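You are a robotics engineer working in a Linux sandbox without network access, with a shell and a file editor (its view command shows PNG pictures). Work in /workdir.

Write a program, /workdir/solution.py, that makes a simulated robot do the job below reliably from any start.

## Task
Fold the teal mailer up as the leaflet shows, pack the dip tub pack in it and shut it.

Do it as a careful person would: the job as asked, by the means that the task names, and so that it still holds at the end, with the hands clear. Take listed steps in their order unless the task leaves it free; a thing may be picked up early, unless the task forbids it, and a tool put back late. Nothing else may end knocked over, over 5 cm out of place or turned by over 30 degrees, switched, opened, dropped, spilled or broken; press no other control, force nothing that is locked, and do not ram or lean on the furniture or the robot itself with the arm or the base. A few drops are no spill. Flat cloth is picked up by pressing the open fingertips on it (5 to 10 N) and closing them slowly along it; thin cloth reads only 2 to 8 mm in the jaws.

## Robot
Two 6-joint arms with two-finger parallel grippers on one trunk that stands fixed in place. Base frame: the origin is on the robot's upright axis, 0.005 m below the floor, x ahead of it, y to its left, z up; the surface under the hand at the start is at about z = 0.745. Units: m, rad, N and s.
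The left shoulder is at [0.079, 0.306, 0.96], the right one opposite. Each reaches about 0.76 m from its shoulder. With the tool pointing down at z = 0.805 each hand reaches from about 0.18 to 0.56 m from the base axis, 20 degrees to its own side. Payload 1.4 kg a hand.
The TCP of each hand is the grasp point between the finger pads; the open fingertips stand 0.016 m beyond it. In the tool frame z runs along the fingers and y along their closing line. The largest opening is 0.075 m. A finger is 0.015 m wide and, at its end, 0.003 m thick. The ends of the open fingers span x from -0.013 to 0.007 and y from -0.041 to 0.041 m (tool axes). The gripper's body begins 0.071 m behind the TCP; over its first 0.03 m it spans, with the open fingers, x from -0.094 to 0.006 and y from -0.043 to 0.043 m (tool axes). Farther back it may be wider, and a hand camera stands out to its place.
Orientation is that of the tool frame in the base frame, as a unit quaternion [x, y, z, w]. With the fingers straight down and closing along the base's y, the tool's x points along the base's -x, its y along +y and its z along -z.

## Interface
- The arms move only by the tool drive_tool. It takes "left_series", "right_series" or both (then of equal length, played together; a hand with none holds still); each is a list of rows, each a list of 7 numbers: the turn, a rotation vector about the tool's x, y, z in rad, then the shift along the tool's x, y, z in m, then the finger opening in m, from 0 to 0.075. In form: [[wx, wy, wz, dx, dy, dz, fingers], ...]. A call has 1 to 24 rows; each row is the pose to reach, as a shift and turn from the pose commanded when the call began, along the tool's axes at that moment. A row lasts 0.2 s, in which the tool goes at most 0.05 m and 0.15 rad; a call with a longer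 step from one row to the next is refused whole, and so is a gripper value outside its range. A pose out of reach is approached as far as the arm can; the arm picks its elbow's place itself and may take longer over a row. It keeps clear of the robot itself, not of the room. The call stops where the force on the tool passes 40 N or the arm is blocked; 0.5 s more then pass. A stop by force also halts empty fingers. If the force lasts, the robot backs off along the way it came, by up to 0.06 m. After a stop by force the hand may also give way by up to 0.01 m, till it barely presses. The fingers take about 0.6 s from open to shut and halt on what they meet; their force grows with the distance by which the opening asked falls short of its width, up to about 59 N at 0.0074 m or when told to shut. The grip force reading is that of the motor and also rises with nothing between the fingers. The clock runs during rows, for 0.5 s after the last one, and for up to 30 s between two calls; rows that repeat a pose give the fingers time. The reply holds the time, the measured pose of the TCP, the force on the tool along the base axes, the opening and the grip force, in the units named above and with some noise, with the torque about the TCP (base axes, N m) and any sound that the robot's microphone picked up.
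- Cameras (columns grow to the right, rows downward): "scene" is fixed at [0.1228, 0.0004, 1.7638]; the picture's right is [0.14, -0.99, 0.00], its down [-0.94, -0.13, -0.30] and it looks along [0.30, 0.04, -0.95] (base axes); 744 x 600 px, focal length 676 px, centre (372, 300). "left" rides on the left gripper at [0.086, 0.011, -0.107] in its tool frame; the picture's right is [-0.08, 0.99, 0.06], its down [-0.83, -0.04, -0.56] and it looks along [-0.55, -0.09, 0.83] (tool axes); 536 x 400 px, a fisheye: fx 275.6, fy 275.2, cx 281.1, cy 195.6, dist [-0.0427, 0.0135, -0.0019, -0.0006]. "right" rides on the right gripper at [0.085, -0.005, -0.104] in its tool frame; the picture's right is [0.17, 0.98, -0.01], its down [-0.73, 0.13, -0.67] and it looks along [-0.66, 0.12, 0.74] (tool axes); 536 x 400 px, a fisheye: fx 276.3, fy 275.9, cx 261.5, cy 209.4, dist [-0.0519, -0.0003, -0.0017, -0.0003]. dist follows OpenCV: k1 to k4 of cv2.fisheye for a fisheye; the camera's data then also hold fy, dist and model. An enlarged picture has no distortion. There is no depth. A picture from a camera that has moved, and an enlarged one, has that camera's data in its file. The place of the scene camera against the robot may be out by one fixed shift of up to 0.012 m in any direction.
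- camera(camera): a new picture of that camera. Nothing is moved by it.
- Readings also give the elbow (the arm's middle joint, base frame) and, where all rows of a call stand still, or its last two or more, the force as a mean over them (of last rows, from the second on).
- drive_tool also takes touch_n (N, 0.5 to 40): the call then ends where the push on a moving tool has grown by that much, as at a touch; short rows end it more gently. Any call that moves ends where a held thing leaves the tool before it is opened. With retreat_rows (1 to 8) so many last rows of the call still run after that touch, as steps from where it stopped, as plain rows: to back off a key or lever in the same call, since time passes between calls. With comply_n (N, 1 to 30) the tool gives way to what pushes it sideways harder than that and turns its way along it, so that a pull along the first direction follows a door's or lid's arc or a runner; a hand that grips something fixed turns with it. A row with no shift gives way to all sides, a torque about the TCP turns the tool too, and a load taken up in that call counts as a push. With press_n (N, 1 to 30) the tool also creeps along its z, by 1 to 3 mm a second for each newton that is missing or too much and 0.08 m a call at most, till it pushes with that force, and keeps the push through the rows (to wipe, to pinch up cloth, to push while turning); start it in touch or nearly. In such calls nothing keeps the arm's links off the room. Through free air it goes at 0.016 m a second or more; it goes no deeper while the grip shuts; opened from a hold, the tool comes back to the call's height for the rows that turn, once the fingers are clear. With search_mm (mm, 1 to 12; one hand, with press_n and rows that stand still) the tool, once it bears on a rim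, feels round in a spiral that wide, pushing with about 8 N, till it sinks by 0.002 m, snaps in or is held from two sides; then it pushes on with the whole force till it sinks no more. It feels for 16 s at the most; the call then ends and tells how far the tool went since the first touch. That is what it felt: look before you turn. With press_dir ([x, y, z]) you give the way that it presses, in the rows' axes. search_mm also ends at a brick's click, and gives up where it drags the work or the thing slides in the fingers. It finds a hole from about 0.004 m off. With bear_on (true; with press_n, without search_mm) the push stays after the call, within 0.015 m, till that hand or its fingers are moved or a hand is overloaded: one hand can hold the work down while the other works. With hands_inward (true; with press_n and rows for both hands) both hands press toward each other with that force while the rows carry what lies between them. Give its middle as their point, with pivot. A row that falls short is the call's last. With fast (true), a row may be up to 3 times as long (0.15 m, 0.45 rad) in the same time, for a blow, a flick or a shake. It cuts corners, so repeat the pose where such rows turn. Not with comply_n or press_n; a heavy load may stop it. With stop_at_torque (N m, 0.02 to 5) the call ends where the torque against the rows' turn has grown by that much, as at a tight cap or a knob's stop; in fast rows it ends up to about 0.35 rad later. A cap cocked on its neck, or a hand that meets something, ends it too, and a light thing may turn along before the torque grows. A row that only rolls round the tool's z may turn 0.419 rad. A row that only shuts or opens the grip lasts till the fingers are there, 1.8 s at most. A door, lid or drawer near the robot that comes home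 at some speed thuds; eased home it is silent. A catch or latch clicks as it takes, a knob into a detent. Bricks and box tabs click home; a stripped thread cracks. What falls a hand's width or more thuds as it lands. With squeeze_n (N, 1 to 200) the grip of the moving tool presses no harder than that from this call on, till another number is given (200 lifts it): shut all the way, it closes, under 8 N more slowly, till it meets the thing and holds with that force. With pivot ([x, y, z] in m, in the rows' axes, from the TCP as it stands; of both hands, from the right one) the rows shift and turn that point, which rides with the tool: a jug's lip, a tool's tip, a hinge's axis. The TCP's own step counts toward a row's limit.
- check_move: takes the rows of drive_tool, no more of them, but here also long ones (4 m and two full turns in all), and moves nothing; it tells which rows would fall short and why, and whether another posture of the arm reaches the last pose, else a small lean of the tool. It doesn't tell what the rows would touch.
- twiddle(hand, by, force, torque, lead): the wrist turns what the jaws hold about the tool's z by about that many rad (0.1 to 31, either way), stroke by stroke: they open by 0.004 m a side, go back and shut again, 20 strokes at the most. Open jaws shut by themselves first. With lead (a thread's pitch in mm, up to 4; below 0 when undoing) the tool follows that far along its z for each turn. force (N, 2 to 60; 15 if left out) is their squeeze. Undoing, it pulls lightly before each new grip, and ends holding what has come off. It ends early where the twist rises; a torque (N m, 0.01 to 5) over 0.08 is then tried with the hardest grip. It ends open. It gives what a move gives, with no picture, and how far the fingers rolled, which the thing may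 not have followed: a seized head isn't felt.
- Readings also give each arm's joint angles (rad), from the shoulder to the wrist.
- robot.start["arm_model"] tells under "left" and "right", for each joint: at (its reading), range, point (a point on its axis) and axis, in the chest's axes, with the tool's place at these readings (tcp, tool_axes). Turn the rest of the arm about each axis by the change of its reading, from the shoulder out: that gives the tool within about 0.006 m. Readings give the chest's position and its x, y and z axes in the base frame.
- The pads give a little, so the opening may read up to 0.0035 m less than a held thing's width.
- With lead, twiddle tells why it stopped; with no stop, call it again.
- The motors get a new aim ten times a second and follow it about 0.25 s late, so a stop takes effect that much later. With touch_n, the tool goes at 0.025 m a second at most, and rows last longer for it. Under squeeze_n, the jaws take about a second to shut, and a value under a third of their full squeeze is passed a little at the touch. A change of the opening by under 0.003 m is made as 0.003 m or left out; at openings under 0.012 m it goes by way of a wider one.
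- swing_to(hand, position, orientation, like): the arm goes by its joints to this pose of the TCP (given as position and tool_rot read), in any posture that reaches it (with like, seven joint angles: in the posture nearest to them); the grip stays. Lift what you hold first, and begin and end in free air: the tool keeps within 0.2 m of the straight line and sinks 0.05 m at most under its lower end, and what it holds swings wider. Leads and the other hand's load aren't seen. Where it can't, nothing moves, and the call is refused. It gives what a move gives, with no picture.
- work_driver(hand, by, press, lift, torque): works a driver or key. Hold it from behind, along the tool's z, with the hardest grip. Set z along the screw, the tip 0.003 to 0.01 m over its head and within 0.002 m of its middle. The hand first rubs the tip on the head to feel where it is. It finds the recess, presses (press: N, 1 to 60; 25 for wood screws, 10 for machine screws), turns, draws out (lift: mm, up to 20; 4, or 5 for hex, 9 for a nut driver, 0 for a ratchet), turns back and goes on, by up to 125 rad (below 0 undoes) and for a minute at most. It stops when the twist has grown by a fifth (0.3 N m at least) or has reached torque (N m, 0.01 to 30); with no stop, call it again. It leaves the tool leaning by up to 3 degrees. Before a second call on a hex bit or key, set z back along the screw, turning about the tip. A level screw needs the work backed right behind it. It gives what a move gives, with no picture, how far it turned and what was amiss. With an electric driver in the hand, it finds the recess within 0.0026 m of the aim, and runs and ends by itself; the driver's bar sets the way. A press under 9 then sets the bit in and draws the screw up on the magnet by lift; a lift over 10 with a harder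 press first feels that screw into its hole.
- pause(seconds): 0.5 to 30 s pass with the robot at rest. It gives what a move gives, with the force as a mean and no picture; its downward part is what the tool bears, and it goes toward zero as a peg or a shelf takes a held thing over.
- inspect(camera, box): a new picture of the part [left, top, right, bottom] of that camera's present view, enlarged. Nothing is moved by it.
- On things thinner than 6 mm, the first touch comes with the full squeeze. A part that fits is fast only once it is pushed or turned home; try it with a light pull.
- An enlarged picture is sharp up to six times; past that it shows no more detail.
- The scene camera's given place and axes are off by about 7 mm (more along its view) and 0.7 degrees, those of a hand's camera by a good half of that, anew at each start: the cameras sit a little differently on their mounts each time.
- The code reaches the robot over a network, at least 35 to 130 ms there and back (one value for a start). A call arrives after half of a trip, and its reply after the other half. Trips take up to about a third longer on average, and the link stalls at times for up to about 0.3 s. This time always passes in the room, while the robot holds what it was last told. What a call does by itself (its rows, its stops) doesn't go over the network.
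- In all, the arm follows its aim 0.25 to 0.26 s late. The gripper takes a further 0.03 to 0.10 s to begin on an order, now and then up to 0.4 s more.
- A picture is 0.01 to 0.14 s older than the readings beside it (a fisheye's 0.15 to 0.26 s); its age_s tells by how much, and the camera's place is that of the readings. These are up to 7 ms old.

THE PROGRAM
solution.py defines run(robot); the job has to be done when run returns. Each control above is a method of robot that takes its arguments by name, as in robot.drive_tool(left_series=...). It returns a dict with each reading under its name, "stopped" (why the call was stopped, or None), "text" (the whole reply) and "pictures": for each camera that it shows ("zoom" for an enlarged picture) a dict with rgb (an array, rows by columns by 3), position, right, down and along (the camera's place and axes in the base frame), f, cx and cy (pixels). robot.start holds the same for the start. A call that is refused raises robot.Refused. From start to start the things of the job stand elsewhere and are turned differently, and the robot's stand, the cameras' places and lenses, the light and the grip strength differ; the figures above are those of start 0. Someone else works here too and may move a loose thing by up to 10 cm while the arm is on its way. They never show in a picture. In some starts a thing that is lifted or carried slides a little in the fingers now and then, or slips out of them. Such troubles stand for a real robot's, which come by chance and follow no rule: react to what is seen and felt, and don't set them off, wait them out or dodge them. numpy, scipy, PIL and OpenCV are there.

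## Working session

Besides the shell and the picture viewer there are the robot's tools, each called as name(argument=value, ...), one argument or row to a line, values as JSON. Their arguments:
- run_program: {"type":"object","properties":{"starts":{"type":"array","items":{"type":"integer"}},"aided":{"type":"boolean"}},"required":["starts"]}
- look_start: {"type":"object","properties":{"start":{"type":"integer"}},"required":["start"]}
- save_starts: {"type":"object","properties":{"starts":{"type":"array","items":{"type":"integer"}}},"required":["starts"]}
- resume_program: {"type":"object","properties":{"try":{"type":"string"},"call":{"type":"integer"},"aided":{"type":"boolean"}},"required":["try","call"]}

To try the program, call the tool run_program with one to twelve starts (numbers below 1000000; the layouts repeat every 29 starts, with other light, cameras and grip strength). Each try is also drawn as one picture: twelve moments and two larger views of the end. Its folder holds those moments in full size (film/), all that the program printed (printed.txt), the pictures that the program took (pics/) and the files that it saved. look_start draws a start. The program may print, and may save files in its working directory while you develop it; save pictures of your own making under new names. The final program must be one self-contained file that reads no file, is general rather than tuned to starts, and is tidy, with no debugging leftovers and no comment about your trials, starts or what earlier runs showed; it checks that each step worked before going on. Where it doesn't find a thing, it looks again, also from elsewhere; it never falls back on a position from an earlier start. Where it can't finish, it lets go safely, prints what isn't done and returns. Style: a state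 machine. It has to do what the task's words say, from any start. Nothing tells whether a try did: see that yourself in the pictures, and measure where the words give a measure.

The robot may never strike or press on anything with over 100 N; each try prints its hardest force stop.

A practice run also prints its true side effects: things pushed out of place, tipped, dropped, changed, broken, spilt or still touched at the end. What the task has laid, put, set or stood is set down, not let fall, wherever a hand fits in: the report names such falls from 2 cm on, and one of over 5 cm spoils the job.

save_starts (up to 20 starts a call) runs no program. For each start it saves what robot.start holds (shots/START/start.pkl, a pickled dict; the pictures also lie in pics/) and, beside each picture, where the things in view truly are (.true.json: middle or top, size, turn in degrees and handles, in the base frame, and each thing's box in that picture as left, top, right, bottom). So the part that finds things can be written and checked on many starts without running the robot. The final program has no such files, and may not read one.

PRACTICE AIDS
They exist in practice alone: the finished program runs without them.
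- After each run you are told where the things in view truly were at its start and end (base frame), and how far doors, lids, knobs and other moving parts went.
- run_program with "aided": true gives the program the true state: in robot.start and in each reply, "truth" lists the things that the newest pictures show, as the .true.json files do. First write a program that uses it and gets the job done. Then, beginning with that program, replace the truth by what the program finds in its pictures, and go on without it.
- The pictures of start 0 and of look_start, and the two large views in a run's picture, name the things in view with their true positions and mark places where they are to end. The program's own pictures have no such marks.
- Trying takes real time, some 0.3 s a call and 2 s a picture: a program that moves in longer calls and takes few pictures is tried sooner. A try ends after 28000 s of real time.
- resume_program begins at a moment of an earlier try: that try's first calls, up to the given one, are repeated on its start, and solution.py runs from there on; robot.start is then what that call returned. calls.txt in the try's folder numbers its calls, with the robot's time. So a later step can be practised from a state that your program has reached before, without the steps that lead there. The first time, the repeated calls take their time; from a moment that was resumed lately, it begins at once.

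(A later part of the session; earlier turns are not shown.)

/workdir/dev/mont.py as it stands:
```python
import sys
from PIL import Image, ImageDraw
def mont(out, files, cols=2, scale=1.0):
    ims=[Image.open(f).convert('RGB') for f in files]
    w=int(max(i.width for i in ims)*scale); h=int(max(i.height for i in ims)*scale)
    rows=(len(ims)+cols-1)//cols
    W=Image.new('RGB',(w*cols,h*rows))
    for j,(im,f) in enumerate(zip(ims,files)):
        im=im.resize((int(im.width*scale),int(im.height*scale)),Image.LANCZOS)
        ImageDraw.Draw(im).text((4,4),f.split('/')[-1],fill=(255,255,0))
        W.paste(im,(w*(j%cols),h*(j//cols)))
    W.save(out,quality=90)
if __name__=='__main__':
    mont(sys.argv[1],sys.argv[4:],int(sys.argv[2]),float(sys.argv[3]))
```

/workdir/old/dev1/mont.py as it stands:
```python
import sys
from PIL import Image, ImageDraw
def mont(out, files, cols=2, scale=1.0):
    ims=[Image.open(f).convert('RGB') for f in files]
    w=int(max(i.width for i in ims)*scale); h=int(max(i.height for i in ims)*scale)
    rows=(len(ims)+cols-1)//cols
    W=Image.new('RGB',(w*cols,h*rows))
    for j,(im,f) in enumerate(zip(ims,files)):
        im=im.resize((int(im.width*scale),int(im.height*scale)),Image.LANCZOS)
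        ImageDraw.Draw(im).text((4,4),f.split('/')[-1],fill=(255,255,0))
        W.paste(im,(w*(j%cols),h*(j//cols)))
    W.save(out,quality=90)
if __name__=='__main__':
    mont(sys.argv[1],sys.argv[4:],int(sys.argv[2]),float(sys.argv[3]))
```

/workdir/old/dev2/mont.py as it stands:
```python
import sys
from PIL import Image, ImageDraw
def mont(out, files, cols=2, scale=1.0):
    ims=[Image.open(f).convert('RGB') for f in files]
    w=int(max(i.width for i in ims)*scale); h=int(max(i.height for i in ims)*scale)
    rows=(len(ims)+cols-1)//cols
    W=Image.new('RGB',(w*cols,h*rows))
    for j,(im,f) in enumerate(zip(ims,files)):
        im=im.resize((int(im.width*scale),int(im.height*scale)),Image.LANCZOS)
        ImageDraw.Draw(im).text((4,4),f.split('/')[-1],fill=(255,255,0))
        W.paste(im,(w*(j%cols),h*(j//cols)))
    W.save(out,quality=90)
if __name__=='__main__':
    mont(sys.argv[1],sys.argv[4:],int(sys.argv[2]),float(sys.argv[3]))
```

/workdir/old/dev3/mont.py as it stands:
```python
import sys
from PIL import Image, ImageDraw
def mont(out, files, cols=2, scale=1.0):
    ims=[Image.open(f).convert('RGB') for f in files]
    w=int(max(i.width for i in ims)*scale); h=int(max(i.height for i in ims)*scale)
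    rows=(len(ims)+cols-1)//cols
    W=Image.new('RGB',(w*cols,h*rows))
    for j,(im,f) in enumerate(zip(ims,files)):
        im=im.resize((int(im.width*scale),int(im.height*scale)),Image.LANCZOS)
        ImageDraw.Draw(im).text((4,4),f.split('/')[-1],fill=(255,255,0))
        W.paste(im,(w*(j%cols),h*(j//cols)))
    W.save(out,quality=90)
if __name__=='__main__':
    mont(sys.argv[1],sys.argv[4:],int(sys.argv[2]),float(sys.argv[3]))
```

run_program(
  starts=[112,113,114,115,116,117,118,119,120,121,122,123],
  aided=false,
)

```text
start 112: the program ran to its end; ended at 1119 s after 873 calls; force stops 0; side effects: none; picture: runs/104_start112/film.png
truly, at the start (base frame, m): teal mailer middle [0.336, 0.212, 0.734], turned -98.0 degrees; dip tub pack middle [0.371, -0.057, 0.752], turned -155.0 degrees; teal mailer inside top [0.34, 0.211, 0.735], turned -98.0 degrees; teal mailer left front ear middle [0.278, 0.338, 0.734], turned to -0.0 degrees (shut 90.0, open 0.0); teal mailer front wall middle [0.26, 0.223, 0.734], turned to -0.0 degrees (shut 90.0, open 0.0); teal mailer left outer wall middle [0.354, 0.335, 0.734], turned to -0.0 degrees (shut 90.0, open 0.0); teal mailer left wall top middle [0.359, 0.364, 0.734], turned to 0.0 degrees (shut 90.0, open 0.0); teal mailer left inner wall middle [0.363, 0.394, 0.734], turned to 0.0 degrees (shut 90.0, open 0.0); teal mailer left back ear middle [0.428, 0.316, 0.734], turned to 0.0 degrees (shut 90.0, open 0.0); teal mailer back wall middle [0.413, 0.201, 0.734], turned to -0.0 degrees (shut 90.0, open 0.0); teal mailer right front ear middle [0.244, 0.108, 0.734], turned to -0.0 degrees (shut 90.0, open 0.0); teal mailer right outer wall middle [0.318, 0.089, 0.734], turned to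 -0.0 degrees (shut 90.0, open 0.0); teal mailer right wall top middle [0.313, 0.059, 0.734], turned to 0.0 degrees (shut 90.0, open 0.0); teal mailer left lid wing middle [0.503, 0.293, 0.734], turned to 0.0 degrees (shut 90.0, open 0.0); teal mailer right back ear middle [0.394, 0.086, 0.734], turned to 0.0 degrees (shut 90.0, open 0.0); teal mailer lid middle [0.488, 0.189, 0.734], turned to -0.0 degrees (shut 90.0, open 0.0)
truly, at the end (base frame, m): teal mailer middle [0.393, -0.01, 0.734], turned -91.0 degrees; teal mailer inside top [0.396, -0.01, 0.735], turned -91.0 degrees
truly, parts that move: teal mailer left front ear turns from 90 (shut) to 0 (open) degrees: -0 at the start, -0 to 165.8 on the way, 89.4 at the end; teal mailer front wall turns from 90 (shut) to 0 (open) degrees: -0 at the start, -0.4 to 109.8 on the way, 89 at the end; teal mailer left outer wall turns from 90 (shut) to 0 (open) degrees: -0 at the start, -0 to 90.6 on the way, 89.5 at the end; teal mailer left wall top turns from 90 (shut) to 0 (open) degrees: 0 at the start, 0 to 98.8 on the way, 89.1 at the end; teal mailer left inner wall turns from 90 (shut) to 0 (open) degrees: 0 at the start, 0 to 112.3 on the way, 90.2 at the end; teal mailer left back ear turns from 90 (shut) to 0 (open) degrees: 0 at the start, -0.1 to 161.2 on the way, 89.4 at the end; teal mailer back wall turns from 90 (shut) to 0 (open) degrees: -0 at the start, -0 to 134.6 on the way, 91.4 at the end; teal mailer right front ear turns from 90 (shut) to 0 (open) degrees: -0 at the start, -0 to 165 on the way, 89.4 at the end
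The mailer is folded, packed and shut.

start 113: the program ran to its end; ended at 1024 s after 800 calls; force stops 0; side effects: none; picture: runs/104_start113/film.png
truly, at the start (base frame, m): teal mailer middle [0.378, 0.218, 0.746], turned -92.0 degrees; dip tub pack middle [0.52, -0.086, 0.765], turned -66.0 degrees; teal mailer inside top [0.383, 0.218, 0.748], turned -92.0 degrees; teal mailer left front ear middle [0.3, 0.343, 0.746], turned to -0.0 degrees (shut 90.0, open 0.0); teal mailer front wall middle [0.295, 0.221, 0.746], turned to 0.0 degrees (shut 90.0, open 0.0); teal mailer left outer wall middle [0.383, 0.347, 0.746], turned to -0.0 degrees (shut 90.0, open 0.0); teal mailer left wall top middle [0.384, 0.379, 0.746], turned to 0.0 degrees (shut 90.0, open 0.0); teal mailer left inner wall middle [0.385, 0.41, 0.746], turned to 0.0 degrees (shut 90.0, open 0.0); teal mailer right front ear middle [0.292, 0.1, 0.746], turned to -0.0 degrees (shut 90.0, open 0.0); teal mailer left back ear middle [0.465, 0.337, 0.746], turned to 0.0 degrees (shut 90.0, open 0.0); teal mailer back wall middle [0.462, 0.216, 0.746], turned to -0.0 degrees (shut 90.0, open 0.0); teal mailer right outer wall middle [0.374, 0.089, 0.746], turned to -0.0 degrees (shut 90.0, open 0.0); teal mailer right wall top middle [0.373, 0.058, 0.746], turned to 0.0 degrees (shut 90.0, open 0.0); teal mailer right back ear middle [0.457, 0.094, 0.746], turned to 0.0 degrees (shut 90.0, open 0.0); teal mailer left lid wing middle [0.548, 0.323, 0.746], turned to 0.0 degrees (shut 90.0, open 0.0); teal mailer right inner wall middle [0.372, 0.027, 0.746], turned to 0.0 degrees (shut 90.0, open 0.0)
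truly, at the end (base frame, m): teal mailer middle [0.394, -0.008, 0.746], turned -91.0 degrees
truly, parts that move: teal mailer left front ear turns from 90 (shut) to 0 (open) degrees: -0 at the start, -0 to 164.9 on the way, 89.5 at the end; teal mailer front wall turns from 90 (shut) to 0 (open) degrees: 0 at the start, -1.7 to 109.4 on the way, 89.1 at the end; teal mailer left outer wall turns from 90 (shut) to 0 (open) degrees: -0 at the start, -0.8 to 90.7 on the way, 89.5 at the end; teal mailer left wall top turns from 90 (shut) to 0 (open) degrees: 0 at the start, 0 to 98.9 on the way, 87.8 at the end; teal mailer left inner wall turns from 90 (shut) to 0 (open) degrees: 0 at the start, 0 to 110.4 on the way, 91.5 at the end; teal mailer right front ear turns from 90 (shut) to 0 (open) degrees: -0 at the start, -0 to 166 on the way, 89.5 at the end; teal mailer left back ear turns from 90 (shut) to 0 (open) degrees: 0 at the start, -0.1 to 164.9 on the way, 89.5 at the end; teal mailer back wall turns from 90 (shut) to 0 (open) degrees: -0 at the start, -0 to 135.3 on the way, 91.3 at the end
The mailer is folded, packed and shut.

start 114: the program ran to its end; ended at 964 s after 779 calls; force stops 0; side effects: none; picture: runs/104_start114/film.png
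truly, at the start (base frame, m): teal mailer middle [0.402, 0.172, 0.743], turned -79.0 degrees; dip tub pack middle [0.427, -0.145, 0.762], turned -92.0 degrees; teal mailer inside top [0.406, 0.173, 0.745], turned -79.0 degrees; teal mailer left front ear middle [0.306, 0.277, 0.743], turned to -0.0 degrees (shut 90.0, open 0.0); teal mailer front wall middle [0.327, 0.158, 0.743], turned to -0.0 degrees (shut 90.0, open 0.0); teal mailer left outer wall middle [0.378, 0.299, 0.743], turned to 0.0 degrees (shut 90.0, open 0.0); teal mailer left wall top middle [0.373, 0.329, 0.743], turned to 0.0 degrees (shut 90.0, open 0.0); teal mailer left inner wall middle [0.367, 0.358, 0.743], turned to 0.0 degrees (shut 90.0, open 0.0); teal mailer left back ear middle [0.454, 0.305, 0.743], turned to 0.0 degrees (shut 90.0, open 0.0); teal mailer back wall middle [0.478, 0.186, 0.743], turned to -0.0 degrees (shut 90.0, open 0.0); teal mailer right front ear middle [0.35, 0.039, 0.743], turned to -0.0 degrees (shut 90.0, open 0.0); teal mailer right outer wall middle [0.426, 0.045, 0.743], turned to -0.0 degrees (shut 90.0, open 0.0); teal mailer left lid wing middle [0.531, 0.309, 0.743], turned to 0.0 degrees (shut 90.0, open 0.0); teal mailer lid middle [0.552, 0.2, 0.743], turned to -0.0 degrees (shut 90.0, open 0.0); teal mailer right back ear middle [0.499, 0.067, 0.743], turned to 0.0 degrees (shut 90.0, open 0.0); teal mailer right wall top middle [0.432, 0.015, 0.743], turned to 0.0 degrees (shut 90.0, open 0.0)
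truly, at the end (base frame, m): teal mailer middle [0.387, 0.002, 0.743], turned -91.0 degrees
truly, parts that move: teal mailer left front ear turns from 90 (shut) to 0 (open) degrees: -0 at the start, -0 to 166.8 on the way, 89.4 at the end; teal mailer front wall turns from 90 (shut) to 0 (open) degrees: -0 at the start, -0.6 to 108.6 on the way, 89 at the end; teal mailer left outer wall turns from 90 (shut) to 0 (open) degrees: 0 at the start, -0.1 to 90.6 on the way, 89.5 at the end; teal mailer left wall top turns from 90 (shut) to 0 (open) degrees: 0 at the start, 0 to 99.3 on the way, 88.5 at the end; teal mailer left inner wall turns from 90 (shut) to 0 (open) degrees: 0 at the start, 0 to 113.7 on the way, 90.7 at the end; teal mailer left back ear turns from 90 (shut) to 0 (open) degrees: 0 at the start, 0 to 157.4 on the way, 89.4 at the end; teal mailer back wall turns from 90 (shut) to 0 (open) degrees: -0 at the start, -0 to 131.5 on the way, 91.4 at the end; teal mailer right front ear turns from 90 (shut) to 0 (open) degrees: -0 at the start, -0 to 165.3 on the way, 89.4 at the end
The mailer is folded, packed and shut.

start 115: the program ran to its end; ended at 964 s after 785 calls; force stops 0; side effects: none; picture: runs/104_start115/film.png
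truly, at the start (base frame, m): teal mailer middle [0.45, 0.156, 0.739], turned -103.0 degrees; dip tub pack middle [0.528, -0.228, 0.757], turned 104.0 degrees; teal mailer inside top [0.454, 0.155, 0.74], turned -103.0 degrees; teal mailer front wall middle [0.371, 0.175, 0.739], turned to 0.0 degrees (shut 90.0, open 0.0); teal mailer right front ear middle [0.345, 0.06, 0.739], turned to -0.0 degrees (shut 90.0, open 0.0); teal mailer left front ear middle [0.399, 0.289, 0.739], turned to -0.0 degrees (shut 90.0, open 0.0); teal mailer right outer wall middle [0.422, 0.035, 0.739], turned to -0.0 degrees (shut 90.0, open 0.0); teal mailer right wall top middle [0.415, 0.006, 0.739], turned to 0.0 degrees (shut 90.0, open 0.0); teal mailer left outer wall middle [0.478, 0.278, 0.739], turned to -0.0 degrees (shut 90.0, open 0.0); teal mailer right inner wall middle [0.408, -0.023, 0.739], turned to 0.0 degrees (shut 90.0, open 0.0); teal mailer left wall top middle [0.485, 0.307, 0.739], turned to 0.0 degrees (shut 90.0, open 0.0); teal mailer back wall middle [0.529, 0.138, 0.739], turned to -0.0 degrees (shut 90.0, open 0.0); teal mailer left inner wall middle [0.492, 0.336, 0.739], turned to 0.0 degrees (shut 90.0, open 0.0); teal mailer right back ear middle [0.501, 0.024, 0.739], turned to 0.0 degrees (shut 90.0, open 0.0); teal mailer left back ear middle [0.555, 0.253, 0.739], turned to 0.0 degrees (shut 90.0, open 0.0); teal mailer lid middle [0.607, 0.12, 0.739], turned to -0.0 degrees (shut 90.0, open 0.0)
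truly, at the end (base frame, m): teal mailer middle [0.391, 0.005, 0.739], turned -90.0 degrees
truly, parts that move: teal mailer front wall turns from 90 (shut) to 0 (open) degrees: 0 at the start, -1.8 to 109 on the way, 89 at the end; teal mailer right front ear turns from 90 (shut) to 0 (open) degrees: -0 at the start, -0 to 165 on the way, 89.5 at the end; teal mailer left front ear turns from 90 (shut) to 0 (open) degrees: -0 at the start, -0 to 166 on the way, 89.5 at the end; teal mailer right outer wall turns from 90 (shut) to 0 (open) degrees: -0 at the start, -0 to 90.5 on the way, 89.5 at the end; teal mailer right wall top turns from 90 (shut) to 0 (open) degrees: 0 at the start, 0 to 99.6 on the way, 90.5 at the end; teal mailer left outer wall turns from 90 (shut) to 0 (open) degrees: -0 at the start, -0.2 to 90.6 on the way, 89.5 at the end; teal mailer right inner wall turns from 90 (shut) to 0 (open) degrees: 0 at the start, 0 to 106.9 on the way, 88.7 at the end; teal mailer left wall top turns from 90 (shut) to 0 (open) degrees: 0 at the start, 0 to 99.3 on the way, 87.8 at the end
The mailer is folded, packed and shut.

start 116: the program ran to its end; ended at 971 s after 794 calls; force stops 0; side effects: none; picture: runs/104_start116/film.png
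truly, at the start (base frame, m): teal mailer middle [0.331, 0.26, 0.746], turned -92.0 degrees; dip tub pack middle [0.43, 0.019, 0.765], turned 107.0 degrees; teal mailer inside top [0.335, 0.26, 0.748], turned -92.0 degrees; teal mailer left front ear middle [0.251, 0.384, 0.746], turned to -0.0 degrees (shut 90.0, open 0.0); teal mailer left outer wall middle [0.336, 0.389, 0.746], turned to -0.0 degrees (shut 90.0, open 0.0); teal mailer left wall top middle [0.337, 0.422, 0.746], turned to 0.0 degrees (shut 90.0, open 0.0); teal mailer front wall middle [0.245, 0.263, 0.746], turned to 0.0 degrees (shut 90.0, open 0.0); teal mailer left inner wall middle [0.338, 0.454, 0.746], turned to 0.0 degrees (shut 90.0, open 0.0); teal mailer left back ear middle [0.42, 0.378, 0.746], turned to 0.0 degrees (shut 90.0, open 0.0); teal mailer back wall middle [0.417, 0.257, 0.746], turned to -0.0 degrees (shut 90.0, open 0.0); teal mailer right front ear middle [0.241, 0.142, 0.746], turned to -0.0 degrees (shut 90.0, open 0.0); teal mailer left lid wing middle [0.506, 0.363, 0.746], turned to 0.0 degrees (shut 90.0, open 0.0); teal mailer right outer wall middle [0.326, 0.131, 0.746], turned to -0.0 degrees (shut 90.0, open 0.0); teal mailer lid middle [0.501, 0.253, 0.746], turned to -0.0 degrees (shut 90.0, open 0.0); teal mailer right wall top middle [0.325, 0.098, 0.746], turned to 0.0 degrees (shut 90.0, open 0.0); teal mailer right back ear middle [0.411, 0.136, 0.746], turned to 0.0 degrees (shut 90.0, open 0.0)
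truly, at the end (base frame, m): teal mailer middle [0.394, -0.003, 0.746], turned -91.0 degrees; teal mailer inside top [0.398, -0.003, 0.748], turned -91.0 degrees
truly, parts that move: teal mailer left front ear turns from 90 (shut) to 0 (open) degrees: -0 at the start, -0 to 164.5 on the way, 89.5 at the end; teal mailer left outer wall turns from 90 (shut) to 0 (open) degrees: -0 at the start, -0.7 to 90.6 on the way, 89.5 at the end; teal mailer left wall top turns from 90 (shut) to 0 (open) degrees: 0 at the start, 0 to 98.6 on the way, 89 at the end; teal mailer front wall turns from 90 (shut) to 0 (open) degrees: 0 at the start, -0.6 to 109.8 on the way, 89.1 at the end; teal mailer left inner wall turns from 90 (shut) to 0 (open) degrees: 0 at the start, 0 to 111.2 on the way, 90.3 at the end; teal mailer left back ear turns from 90 (shut) to 0 (open) degrees: 0 at the start, -0.1 to 162.1 on the way, 89.5 at the end; teal mailer back wall turns from 90 (shut) to 0 (open) degrees: -0 at the start, -0 to 135.9 on the way, 91.3 at the end; teal mailer right front ear turns from 90 (shut) to 0 (open) degrees: -0 at the start, -0 to 164.4 on the way, 89.5 at the end
The mailer is folded, packed and shut.

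start 117: the program ran to its end; ended at 964 s after 755 calls; force stops 0; side effects: none; picture: runs/104_start117/film.png
truly, at the start (base frame, m): teal mailer middle [0.304, 0.076, 0.737], turned -93.0 degrees; dip tub pack middle [0.604, -0.197, 0.756], turned 151.0 degrees; teal mailer inside top [0.308, 0.076, 0.738], turned -93.0 degrees; teal mailer front wall middle [0.227, 0.08, 0.737], turned to -0.0 degrees (shut 90.0, open 0.0); teal mailer left front ear middle [0.234, 0.195, 0.737], turned to -0.0 degrees (shut 90.0, open 0.0); teal mailer left outer wall middle [0.311, 0.199, 0.737], turned to -0.0 degrees (shut 90.0, open 0.0); teal mailer back wall middle [0.382, 0.072, 0.737], turned to -0.0 degrees (shut 90.0, open 0.0); teal mailer left wall top middle [0.313, 0.229, 0.737], turned to 0.0 degrees (shut 90.0, open 0.0); teal mailer right front ear middle [0.221, -0.035, 0.737], turned to -0.0 degrees (shut 90.0, open 0.0); teal mailer right outer wall middle [0.298, -0.047, 0.737], turned to -0.0 degrees (shut 90.0, open 0.0); teal mailer left back ear middle [0.387, 0.187, 0.737], turned to 0.0 degrees (shut 90.0, open 0.0); teal mailer left inner wall middle [0.314, 0.259, 0.737], turned to 0.0 degrees (shut 90.0, open 0.0); teal mailer right wall top middle [0.296, -0.077, 0.737], turned to 0.0 degrees (shut 90.0, open 0.0); teal mailer right back ear middle [0.375, -0.043, 0.737], turned to 0.0 degrees (shut 90.0, open 0.0); teal mailer lid middle [0.459, 0.068, 0.737], turned to -0.0 degrees (shut 90.0, open 0.0); teal mailer right inner wall middle [0.294, -0.107, 0.737], turned to 0.0 degrees (shut 90.0, open 0.0)
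truly, at the end (base frame, m): teal mailer middle [0.377, 0.0, 0.737], turned -90.0 degrees; teal mailer inside top [0.381, 0.0, 0.738], turned -90.0 degrees
truly, parts that move: teal mailer front wall turns from 90 (shut) to 0 (open) degrees: -0 at the start, -1.4 to 110.2 on the way, 89 at the end; teal mailer left front ear turns from 90 (shut) to 0 (open) degrees: -0 at the start, -0 to 165.9 on the way, 89.4 at the end; teal mailer left outer wall turns from 90 (shut) to 0 (open) degrees: -0 at the start, -0.4 to 90.6 on the way, 89.5 at the end; teal mailer back wall turns from 90 (shut) to 0 (open) degrees: -0 at the start, -0 to 135.6 on the way, 91.4 at the end; teal mailer left wall top turns from 90 (shut) to 0 (open) degrees: 0 at the start, 0 to 98.8 on the way, 89.3 at the end; teal mailer right front ear turns from 90 (shut) to 0 (open) degrees: -0 at the start, -0 to 165.2 on the way, 89.4 at the end; teal mailer right outer wall turns from 90 (shut) to 0 (open) degrees: -0 at the start, -0.3 to 90.5 on the way, 89.5 at the end; teal mailer left back ear turns from 90 (shut) to 0 (open) degrees: 0 at the start, -0.1 to 160.2 on the way, 89.5 at the end
The mailer is folded, packed and shut.

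start 118: the program ran to its end; ended at 979 s after 777 calls; force stops 0; side effects: none; picture: runs/104_start118/film.png
truly, at the start (base frame, m): teal mailer middle [0.432, 0.155, 0.737], turned -77.0 degrees; dip tub pack middle [0.464, -0.153, 0.755], turned -166.0 degrees; teal mailer inside top [0.436, 0.156, 0.738], turned -77.0 degrees; teal mailer left front ear middle [0.323, 0.258, 0.737], turned to -0.0 degrees (shut 90.0, open 0.0); teal mailer front wall middle [0.351, 0.136, 0.737], turned to 0.0 degrees (shut 90.0, open 0.0); teal mailer left outer wall middle [0.402, 0.282, 0.737], turned to -0.0 degrees (shut 90.0, open 0.0); teal mailer left wall top middle [0.395, 0.312, 0.737], turned to 0.0 degrees (shut 90.0, open 0.0); teal mailer left inner wall middle [0.388, 0.34, 0.737], turned to 0.0 degrees (shut 90.0, open 0.0); teal mailer left back ear middle [0.483, 0.295, 0.737], turned to 0.0 degrees (shut 90.0, open 0.0); teal mailer back wall middle [0.513, 0.174, 0.737], turned to -0.0 degrees (shut 90.0, open 0.0); teal mailer right front ear middle [0.38, 0.015, 0.737], turned to -0.0 degrees (shut 90.0, open 0.0); teal mailer right outer wall middle [0.462, 0.028, 0.737], turned to -0.0 degrees (shut 90.0, open 0.0); teal mailer left lid wing middle [0.567, 0.302, 0.737], turned to 0.0 degrees (shut 90.0, open 0.0); teal mailer right wall top middle [0.468, -0.001, 0.737], turned to 0.0 degrees (shut 90.0, open 0.0); teal mailer lid middle [0.593, 0.193, 0.737], turned to -0.0 degrees (shut 90.0, open 0.0); teal mailer right back ear middle [0.54, 0.053, 0.737], turned to 0.0 degrees (shut 90.0, open 0.0)
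truly, at the end (base frame, m): teal mailer middle [0.39, -0.007, 0.737], turned -91.0 degrees; teal mailer inside top [0.394, -0.007, 0.738], turned -91.0 degrees
truly, parts that move: teal mailer left front ear turns from 90 (shut) to 0 (open) degrees: -0 at the start, -0 to 165 on the way, 89.5 at the end; teal mailer front wall turns from 90 (shut) to 0 (open) degrees: 0 at the start, -3.2 to 108.5 on the way, 89 at the end; teal mailer left outer wall turns from 90 (shut) to 0 (open) degrees: -0 at the start, -0.1 to 90.8 on the way, 89.5 at the end; teal mailer left wall top turns from 90 (shut) to 0 (open) degrees: 0 at the start, 0 to 99 on the way, 89.2 at the end; teal mailer left inner wall turns from 90 (shut) to 0 (open) degrees: 0 at the start, 0 to 111.6 on the way, 90 at the end; teal mailer left back ear turns from 90 (shut) to 0 (open) degrees: 0 at the start, 0 to 164.7 on the way, 89.5 at the end; teal mailer back wall turns from 90 (shut) to 0 (open) degrees: -0 at the start, -0 to 131.2 on the way, 91.4 at the end; teal mailer right front ear turns from 90 (shut) to 0 (open) degrees: -0 at the start, -0 to 164.8 on the way, 89.5 at the end
The mailer is folded, packed and shut.

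start 119: the program ran to its end; ended at 215 s after 148 calls; force stops 0; side effects: none; picture: runs/104_start119/film.png
truly, at the start (base frame, m): teal mailer middle [0.477, 0.074, 0.737], turned -62.0 degrees; dip tub pack middle [0.674, -0.263, 0.756], turned -84.0 degrees; teal mailer inside top [0.481, 0.076, 0.739], turned -62.0 degrees; teal mailer left front ear middle [0.342, 0.14, 0.737], turned to -0.0 degrees (shut 90.0, open 0.0); teal mailer front wall middle [0.399, 0.032, 0.737], turned to 0.0 degrees (shut 90.0, open 0.0); teal mailer left outer wall middle [0.414, 0.192, 0.737], turned to -0.0 degrees (shut 90.0, open 0.0); teal mailer left wall top middle [0.397, 0.223, 0.737], turned to 0.0 degrees (shut 90.0, open 0.0); teal mailer left inner wall middle [0.38, 0.254, 0.737], turned to 0.0 degrees (shut 90.0, open 0.0); teal mailer left back ear middle [0.496, 0.224, 0.737], turned to 0.0 degrees (shut 90.0, open 0.0); teal mailer right front ear middle [0.458, -0.075, 0.737], turned to -0.0 degrees (shut 90.0, open 0.0); teal mailer back wall middle [0.556, 0.117, 0.737], turned to -0.0 degrees (shut 90.0, open 0.0); teal mailer right outer wall middle [0.541, -0.043, 0.737], turned to -0.0 degrees (shut 90.0, open 0.0); teal mailer left lid wing middle [0.58, 0.259, 0.737], turned to 0.0 degrees (shut 90.0, open 0.0); teal mailer right wall top middle [0.558, -0.074, 0.737], turned to 0.0 degrees (shut 90.0, open 0.0); teal mailer right back ear middle [0.613, 0.009, 0.737], turned to 0.0 degrees (shut 90.0, open 0.0); teal mailer lid middle [0.633, 0.159, 0.737], turned to -0.0 degrees (shut 90.0, open 0.0)
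truly, at the end (base frame, m): teal mailer middle [0.477, 0.074, 0.737], turned -62.0 degrees; dip tub pack middle [0.71, -0.328, 0.756], turned -84.0 degrees; teal mailer inside top [0.481, 0.076, 0.739], turned -62.0 degrees; teal mailer left inner wall middle [0.38, 0.254, 0.737], turned to 0.0 degrees (shut 90.0, open 0.0); teal mailer left wall top middle [0.397, 0.223, 0.737], turned to 0.0 degrees (shut 90.0, open 0.0); teal mailer left outer wall middle [0.414, 0.192, 0.737], turned to -0.0 degrees (shut 90.0, open 0.0)
truly, parts that move: teal mailer left front ear turns from 90 (shut) to 0 (open) degrees: -0 at the start, -0 to -0 on the way, -0 at the end; teal mailer front wall turns from 90 (shut) to 0 (open) degrees: 0 at the start, 0 to 0 on the way, 0 at the end; teal mailer left outer wall turns from 90 (shut) to 0 (open) degrees: -0 at the start, -0 to -0 on the way, -0 at the end; teal mailer left wall top turns from 90 (shut) to 0 (open) degrees: 0 at the start, 0 to 0 on the way, 0 at the end; teal mailer left inner wall turns from 90 (shut) to 0 (open) degrees: 0 at the start, 0 to 0 on the way, 0 at the end; teal mailer left back ear turns from 90 (shut) to 0 (open) degrees: 0 at the start, 0 to 0 on the way, 0 at the end; teal mailer right front ear turns from 90 (shut) to 0 (open) degrees: -0 at the start, -0 to -0 on the way, -0 at the end; teal mailer back wall turns from 90 (shut) to 0 (open) degrees: -0 at the start, -0 to -0 on the way, -0 at the end
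park_pack: the pack has been moved
park_pack: the pack is not where it was
park_pack: the pack is not where it was
park_pack: the pack is not where it was
take_stock: row 1 steps farther than a row can; nothing moved
take_stock: row 1 steps farther than a row can; nothing moved
take_stock: row 1 steps farther than a row can; nothing moved
take_stock: row 1 steps farther than a row can; nothing moved
Not done: find the mailer, and all that follows. The mailer is not shut.

start 120: the program ran to its end; ended at 1009 s after 795 calls; force stops 0; side effects: none; picture: runs/104_start120/film.png
truly, at the start (base frame, m): teal mailer middle [0.312, 0.12, 0.734], turned -111.0 degrees; dip tub pack middle [0.367, -0.157, 0.753], turned 137.0 degrees; teal mailer inside top [0.317, 0.118, 0.735], turned -111.0 degrees; teal mailer left wall top middle [0.369, 0.269, 0.734], turned to 0.0 degrees (shut 90.0, open 0.0); teal mailer left inner wall middle [0.38, 0.297, 0.734], turned to 0.0 degrees (shut 90.0, open 0.0); teal mailer left outer wall middle [0.358, 0.24, 0.734], turned to -0.0 degrees (shut 90.0, open 0.0); teal mailer left front ear middle [0.277, 0.265, 0.734], turned to -0.0 degrees (shut 90.0, open 0.0); teal mailer left back ear middle [0.435, 0.204, 0.734], turned to 0.0 degrees (shut 90.0, open 0.0); teal mailer front wall middle [0.232, 0.15, 0.734], turned to 0.0 degrees (shut 90.0, open 0.0); teal mailer left lid wing middle [0.512, 0.161, 0.734], turned to 0.0 degrees (shut 90.0, open 0.0); teal mailer back wall middle [0.393, 0.089, 0.734], turned to -0.0 degrees (shut 90.0, open 0.0); teal mailer lid middle [0.472, 0.059, 0.734], turned to -0.0 degrees (shut 90.0, open 0.0); mailer leaflet middle [0.679, 0.26, 0.865], turned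 -86.0 degrees; teal mailer right outer wall middle [0.267, 0.0, 0.734], turned to -0.0 degrees (shut 90.0, open 0.0); teal mailer right front ear middle [0.189, 0.035, 0.734], turned to -0.0 degrees (shut 90.0, open 0.0); teal mailer right back ear middle [0.348, -0.025, 0.734], turned to 0.0 degrees (shut 90.0, open 0.0)
truly, at the end (base frame, m): teal mailer middle [0.387, -0.008, 0.734], turned -91.0 degrees; teal mailer inside top [0.391, -0.008, 0.735], turned -91.0 degrees
truly, parts that move: teal mailer left wall top turns from 90 (shut) to 0 (open) degrees: 0 at the start, 0 to 98.8 on the way, 88.7 at the end; teal mailer left inner wall turns from 90 (shut) to 0 (open) degrees: 0 at the start, 0 to 110.6 on the way, 90.6 at the end; teal mailer left outer wall turns from 90 (shut) to 0 (open) degrees: -0 at the start, -0.7 to 90.7 on the way, 89.5 at the end; teal mailer left front ear turns from 90 (shut) to 0 (open) degrees: -0 at the start, -0 to 164 on the way, 89.5 at the end; teal mailer left back ear turns from 90 (shut) to 0 (open) degrees: 0 at the start, -0.4 to 171.6 on the way, 89.5 at the end; teal mailer front wall turns from 90 (shut) to 0 (open) degrees: 0 at the start, -1.2 to 109.9 on the way, 89 at the end; teal mailer left lid wing turns from 90 (shut) to 0 (open) degrees: 0 at the start, 0 to 159.1 on the way, 94.6 at the end; teal mailer back wall turns from 90 (shut) to 0 (open) degrees: -0 at the start, -0 to 136.4 on the way, 91.4 at the end
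The mailer is folded, packed and shut.

start 121: the program ran to its end; ended at 1021 s after 801 calls; force stops 0; side effects: none; picture: runs/104_start121/film.png
truly, at the start (base frame, m): teal mailer middle [0.4, 0.217, 0.751], turned -83.0 degrees; dip tub pack middle [0.483, -0.127, 0.77], turned 15.0 degrees; teal mailer inside top [0.404, 0.217, 0.753], turned -83.0 degrees; teal mailer front wall middle [0.316, 0.207, 0.751], turned to 0.0 degrees (shut 90.0, open 0.0); teal mailer left front ear middle [0.302, 0.328, 0.751], turned to -0.0 degrees (shut 90.0, open 0.0); teal mailer left outer wall middle [0.384, 0.346, 0.751], turned to -0.0 degrees (shut 90.0, open 0.0); teal mailer right front ear middle [0.332, 0.086, 0.751], turned to -0.0 degrees (shut 90.0, open 0.0); teal mailer left wall top middle [0.381, 0.378, 0.751], turned to 0.0 degrees (shut 90.0, open 0.0); teal mailer back wall middle [0.485, 0.227, 0.751], turned to -0.0 degrees (shut 90.0, open 0.0); teal mailer right outer wall middle [0.416, 0.088, 0.751], turned to -0.0 degrees (shut 90.0, open 0.0); teal mailer left inner wall middle [0.377, 0.409, 0.751], turned to 0.0 degrees (shut 90.0, open 0.0); teal mailer left back ear middle [0.469, 0.348, 0.751], turned to 0.0 degrees (shut 90.0, open 0.0); teal mailer right wall top middle [0.42, 0.056, 0.751], turned to 0.0 degrees (shut 90.0, open 0.0); teal mailer right back ear middle [0.498, 0.106, 0.751], turned to 0.0 degrees (shut 90.0, open 0.0); teal mailer right inner wall middle [0.424, 0.025, 0.751], turned to 0.0 degrees (shut 90.0, open 0.0); teal mailer lid middle [0.568, 0.237, 0.751], turned to -0.0 degrees (shut 90.0, open 0.0)
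truly, at the end (base frame, m): teal mailer middle [0.397, -0.003, 0.751], turned -91.0 degrees
truly, parts that move: teal mailer front wall turns from 90 (shut) to 0 (open) degrees: 0 at the start, -5.1 to 108.7 on the way, 89.1 at the end; teal mailer left front ear turns from 90 (shut) to 0 (open) degrees: -0 at the start, -0 to 165.8 on the way, 89.5 at the end; teal mailer left outer wall turns from 90 (shut) to 0 (open) degrees: -0 at the start, -0.7 to 90.5 on the way, 89.5 at the end; teal mailer right front ear turns from 90 (shut) to 0 (open) degrees: -0 at the start, -0 to 165.3 on the way, 89.5 at the end; teal mailer left wall top turns from 90 (shut) to 0 (open) degrees: 0 at the start, 0 to 99.3 on the way, 89.2 at the end; teal mailer back wall turns from 90 (shut) to 0 (open) degrees: -0 at the start, -0 to 134.9 on the way, 91.3 at the end; teal mailer right outer wall turns from 90 (shut) to 0 (open) degrees: -0 at the start, -0.2 to 90.5 on the way, 89.5 at the end; teal mailer left inner wall turns from 90 (shut) to 0 (open) degrees: 0 at the start, 0 to 111.7 on the way, 90.1 at the end
park_pack: the pack has been moved
The mailer is folded, packed and shut.

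start 122: the program ran to its end; ended at 989 s after 799 calls; force stops 0; side effects: none; picture: runs/104_start122/film.png
truly, at the start (base frame, m): teal mailer middle [0.303, 0.027, 0.744], turned -128.0 degrees; dip tub pack middle [0.323, -0.253, 0.762], turned 135.0 degrees; teal mailer inside top [0.306, 0.024, 0.745], turned -128.0 degrees; teal mailer right lid wing middle [0.371, -0.153, 0.744], turned to 0.0 degrees (shut 90.0, open 0.0); teal mailer front wall middle [0.238, 0.077, 0.744], turned to 0.0 degrees (shut 90.0, open 0.0); teal mailer right back ear middle [0.298, -0.113, 0.744], turned to 0.0 degrees (shut 90.0, open 0.0); teal mailer right front ear middle [0.169, -0.013, 0.744], turned to -0.0 degrees (shut 90.0, open 0.0); teal mailer left front ear middle [0.309, 0.166, 0.744], turned to -0.0 degrees (shut 90.0, open 0.0); teal mailer right outer wall middle [0.23, -0.068, 0.744], turned to -0.0 degrees (shut 90.0, open 0.0); teal mailer lid middle [0.432, -0.073, 0.744], turned to -0.0 degrees (shut 90.0, open 0.0); teal mailer back wall middle [0.368, -0.024, 0.744], turned to -0.0 degrees (shut 90.0, open 0.0); teal mailer left outer wall middle [0.376, 0.121, 0.744], turned to -0.0 degrees (shut 90.0, open 0.0); teal mailer tuck flap middle [0.493, -0.12, 0.744], turned to -0.0 degrees (shut 90.0, open 0.0); teal mailer right wall top middle [0.211, -0.091, 0.744], turned to 0.0 degrees (shut 90.0, open 0.0); teal mailer left wall top middle [0.395, 0.145, 0.744], turned to 0.0 degrees (shut 90.0, open 0.0); teal mailer right inner wall middle [0.193, -0.115, 0.744], turned to 0.0 degrees (shut 90.0, open 0.0)
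truly, at the end (base frame, m): 
truly, parts that move: teal mailer right lid wing turns from 90 (shut) to 0 (open) degrees: 0 at the start, 0 to 157.1 on the way, 90.9 at the end; teal mailer front wall turns from 90 (shut) to 0 (open) degrees: 0 at the start, -0.3 to 110.6 on the way, 89.1 at the end; teal mailer right back ear turns from 90 (shut) to 0 (open) degrees: 0 at the start, -0.5 to 160.9 on the way, 89.5 at the end; teal mailer right front ear turns from 90 (shut) to 0 (open) degrees: -0 at the start, -0 to 165.3 on the way, 89.5 at the end; teal mailer left front ear turns from 90 (shut) to 0 (open) degrees: -0 at the start, -0 to 165.9 on the way, 89.5 at the end; teal mailer right outer wall turns from 90 (shut) to 0 (open) degrees: -0 at the start, -0 to 90.5 on the way, 89.5 at the end; teal mailer lid turns from 90 (shut) to 0 (open) degrees: -0 at the start, -11.2 to 91.1 on the way, 91.1 at the end; teal mailer back wall turns from 90 (shut) to 0 (open) degrees: -0 at the start, -0.1 to 135.5 on the way, 91.4 at the end
The mailer is folded, packed and shut.

start 123: the program ran to its end; ended at 1065 s after 837 calls; force stops 0; side effects: none; picture: runs/104_start123/film.png
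truly, at the start (base frame, m): teal mailer middle [0.432, 0.291, 0.742], turned -91.0 degrees; dip tub pack middle [0.461, -0.124, 0.76], turned -47.0 degrees; teal mailer inside top [0.436, 0.29, 0.743], turned -91.0 degrees; teal mailer right inner wall middle [0.427, 0.093, 0.742], turned to 0.0 degrees (shut 90.0, open 0.0); teal mailer right front ear middle [0.345, 0.171, 0.742], turned to -0.0 degrees (shut 90.0, open 0.0); teal mailer front wall middle [0.347, 0.293, 0.742], turned to 0.0 degrees (shut 90.0, open 0.0); teal mailer right wall top middle [0.428, 0.126, 0.742], turned to 0.0 degrees (shut 90.0, open 0.0); teal mailer right outer wall middle [0.429, 0.159, 0.742], turned to -0.0 degrees (shut 90.0, open 0.0); teal mailer left front ear middle [0.351, 0.414, 0.742], turned to -0.0 degrees (shut 90.0, open 0.0); teal mailer left outer wall middle [0.435, 0.422, 0.742], turned to -0.0 degrees (shut 90.0, open 0.0); teal mailer back wall middle [0.517, 0.288, 0.742], turned to -0.0 degrees (shut 90.0, open 0.0); teal mailer right back ear middle [0.513, 0.167, 0.742], turned to 0.0 degrees (shut 90.0, open 0.0); teal mailer left wall top middle [0.436, 0.455, 0.742], turned to 0.0 degrees (shut 90.0, open 0.0); teal mailer left inner wall middle [0.437, 0.488, 0.742], turned to 0.0 degrees (shut 90.0, open 0.0); teal mailer left back ear middle [0.519, 0.41, 0.742], turned to 0.0 degrees (shut 90.0, open 0.0); teal mailer lid middle [0.6, 0.286, 0.742], turned to -0.0 degrees (shut 90.0, open 0.0)
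truly, at the end (base frame, m): teal mailer middle [0.394, -0.006, 0.742], turned -91.0 degrees; teal mailer inside top [0.398, -0.006, 0.743], turned -91.0 degrees
truly, parts that move: teal mailer right inner wall turns from 90 (shut) to 0 (open) degrees: 0 at the start, 0 to 109.6 on the way, 90.1 at the end; teal mailer right front ear turns from 90 (shut) to 0 (open) degrees: -0 at the start, -0 to 164.9 on the way, 89.5 at the end; teal mailer front wall turns from 90 (shut) to 0 (open) degrees: 0 at the start, -6.2 to 109.4 on the way, 89.1 at the end; teal mailer right wall top turns from 90 (shut) to 0 (open) degrees: 0 at the start, 0 to 99.4 on the way, 89.2 at the end; teal mailer right outer wall turns from 90 (shut) to 0 (open) degrees: -0 at the start, -0 to 90.5 on the way, 89.5 at the end; teal mailer left front ear turns from 90 (shut) to 0 (open) degrees: -0 at the start, -0 to 165.8 on the way, 89.5 at the end; teal mailer left outer wall turns from 90 (shut) to 0 (open) degrees: -0 at the start, -0.2 to 90.7 on the way, 89.5 at the end; teal mailer back wall turns from 90 (shut) to 0 (open) degrees: -0 at the start, -0 to 134.3 on the way, 91.3 at the end
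The mailer is folded, packed and shut.
```

```bash
cd /workdir; ls runs/104_start119/pics | grep png | tr '\n' ' '; echo; sed -n '1,2p' runs/104_start119/calls.txt | cut -c1-200; tail -32 runs/104_start119/calls.txt | cut -c1-110
```

```text
000_left.png 000_right.png 000_scene.png 006_scene.png 007_zoom.png 014_left.png 015_right.png 020_left.png 021_right.png 027_left.png 028_right.png 034_left.png 036_right.png 043_left.png 044_right.png 049_scene.png 050_zoom.png 060_right.png 065_right.png 069_right.png 080_scene.png 081_zoom.png 092_right.png 095_right.png 100_right.png 104_right.png 107_right.png 110_right.png 116_scene.png 117_zoom.png 127_right.png 130_right.png 133_right.png 139_scene.png 140_zoom.png 150_right.png 153_right.png 156_right.png 
1 1.8 s swing_to
2 2.9 s swing_to
113 172.9 s check_move
114 176.4 s drive_tool
115 176.5 s camera
116 181.4 s inspect
117 182.1 s check_move
118 187.5 s drive_tool
119 193.0 s drive_tool
120 198.4 s drive_tool
121 199.4 s drive_tool
122 199.6 s check_move
123 200.6 s drive_tool
124 200.7 s camera
125 200.8 s check_move
126 202.2 s drive_tool
127 202.4 s camera
128 202.5 s check_move
129 204.3 s drive_tool
130 204.5 s camera
131 205.5 s swing_to
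132 207.4 s swing_to
133 207.5 s check_move
134 208.5 s swing_to
135 209.3 s swing_to
136 209.4 s check_move
137 210.4 s swing_to
138 211.2 s swing_to
139 211.4 s check_move
140 212.3 s swing_to
141 213.2 s swing_to
142 213.5 s check_move
143 214.4 s swing_to
144 215.3 s swing_to
```

```bash
cd /workdir && P=runs/104_start119/pics; python3 dev/mont.py view/a.jpg 4 0.6 $P/065_right.png $P/069_right.png $P/092_right.png $P/100_right.png $P/110_right.png $P/127_right.png $P/133_right.png $P/139_scene.png
```

```text
(no output)
```

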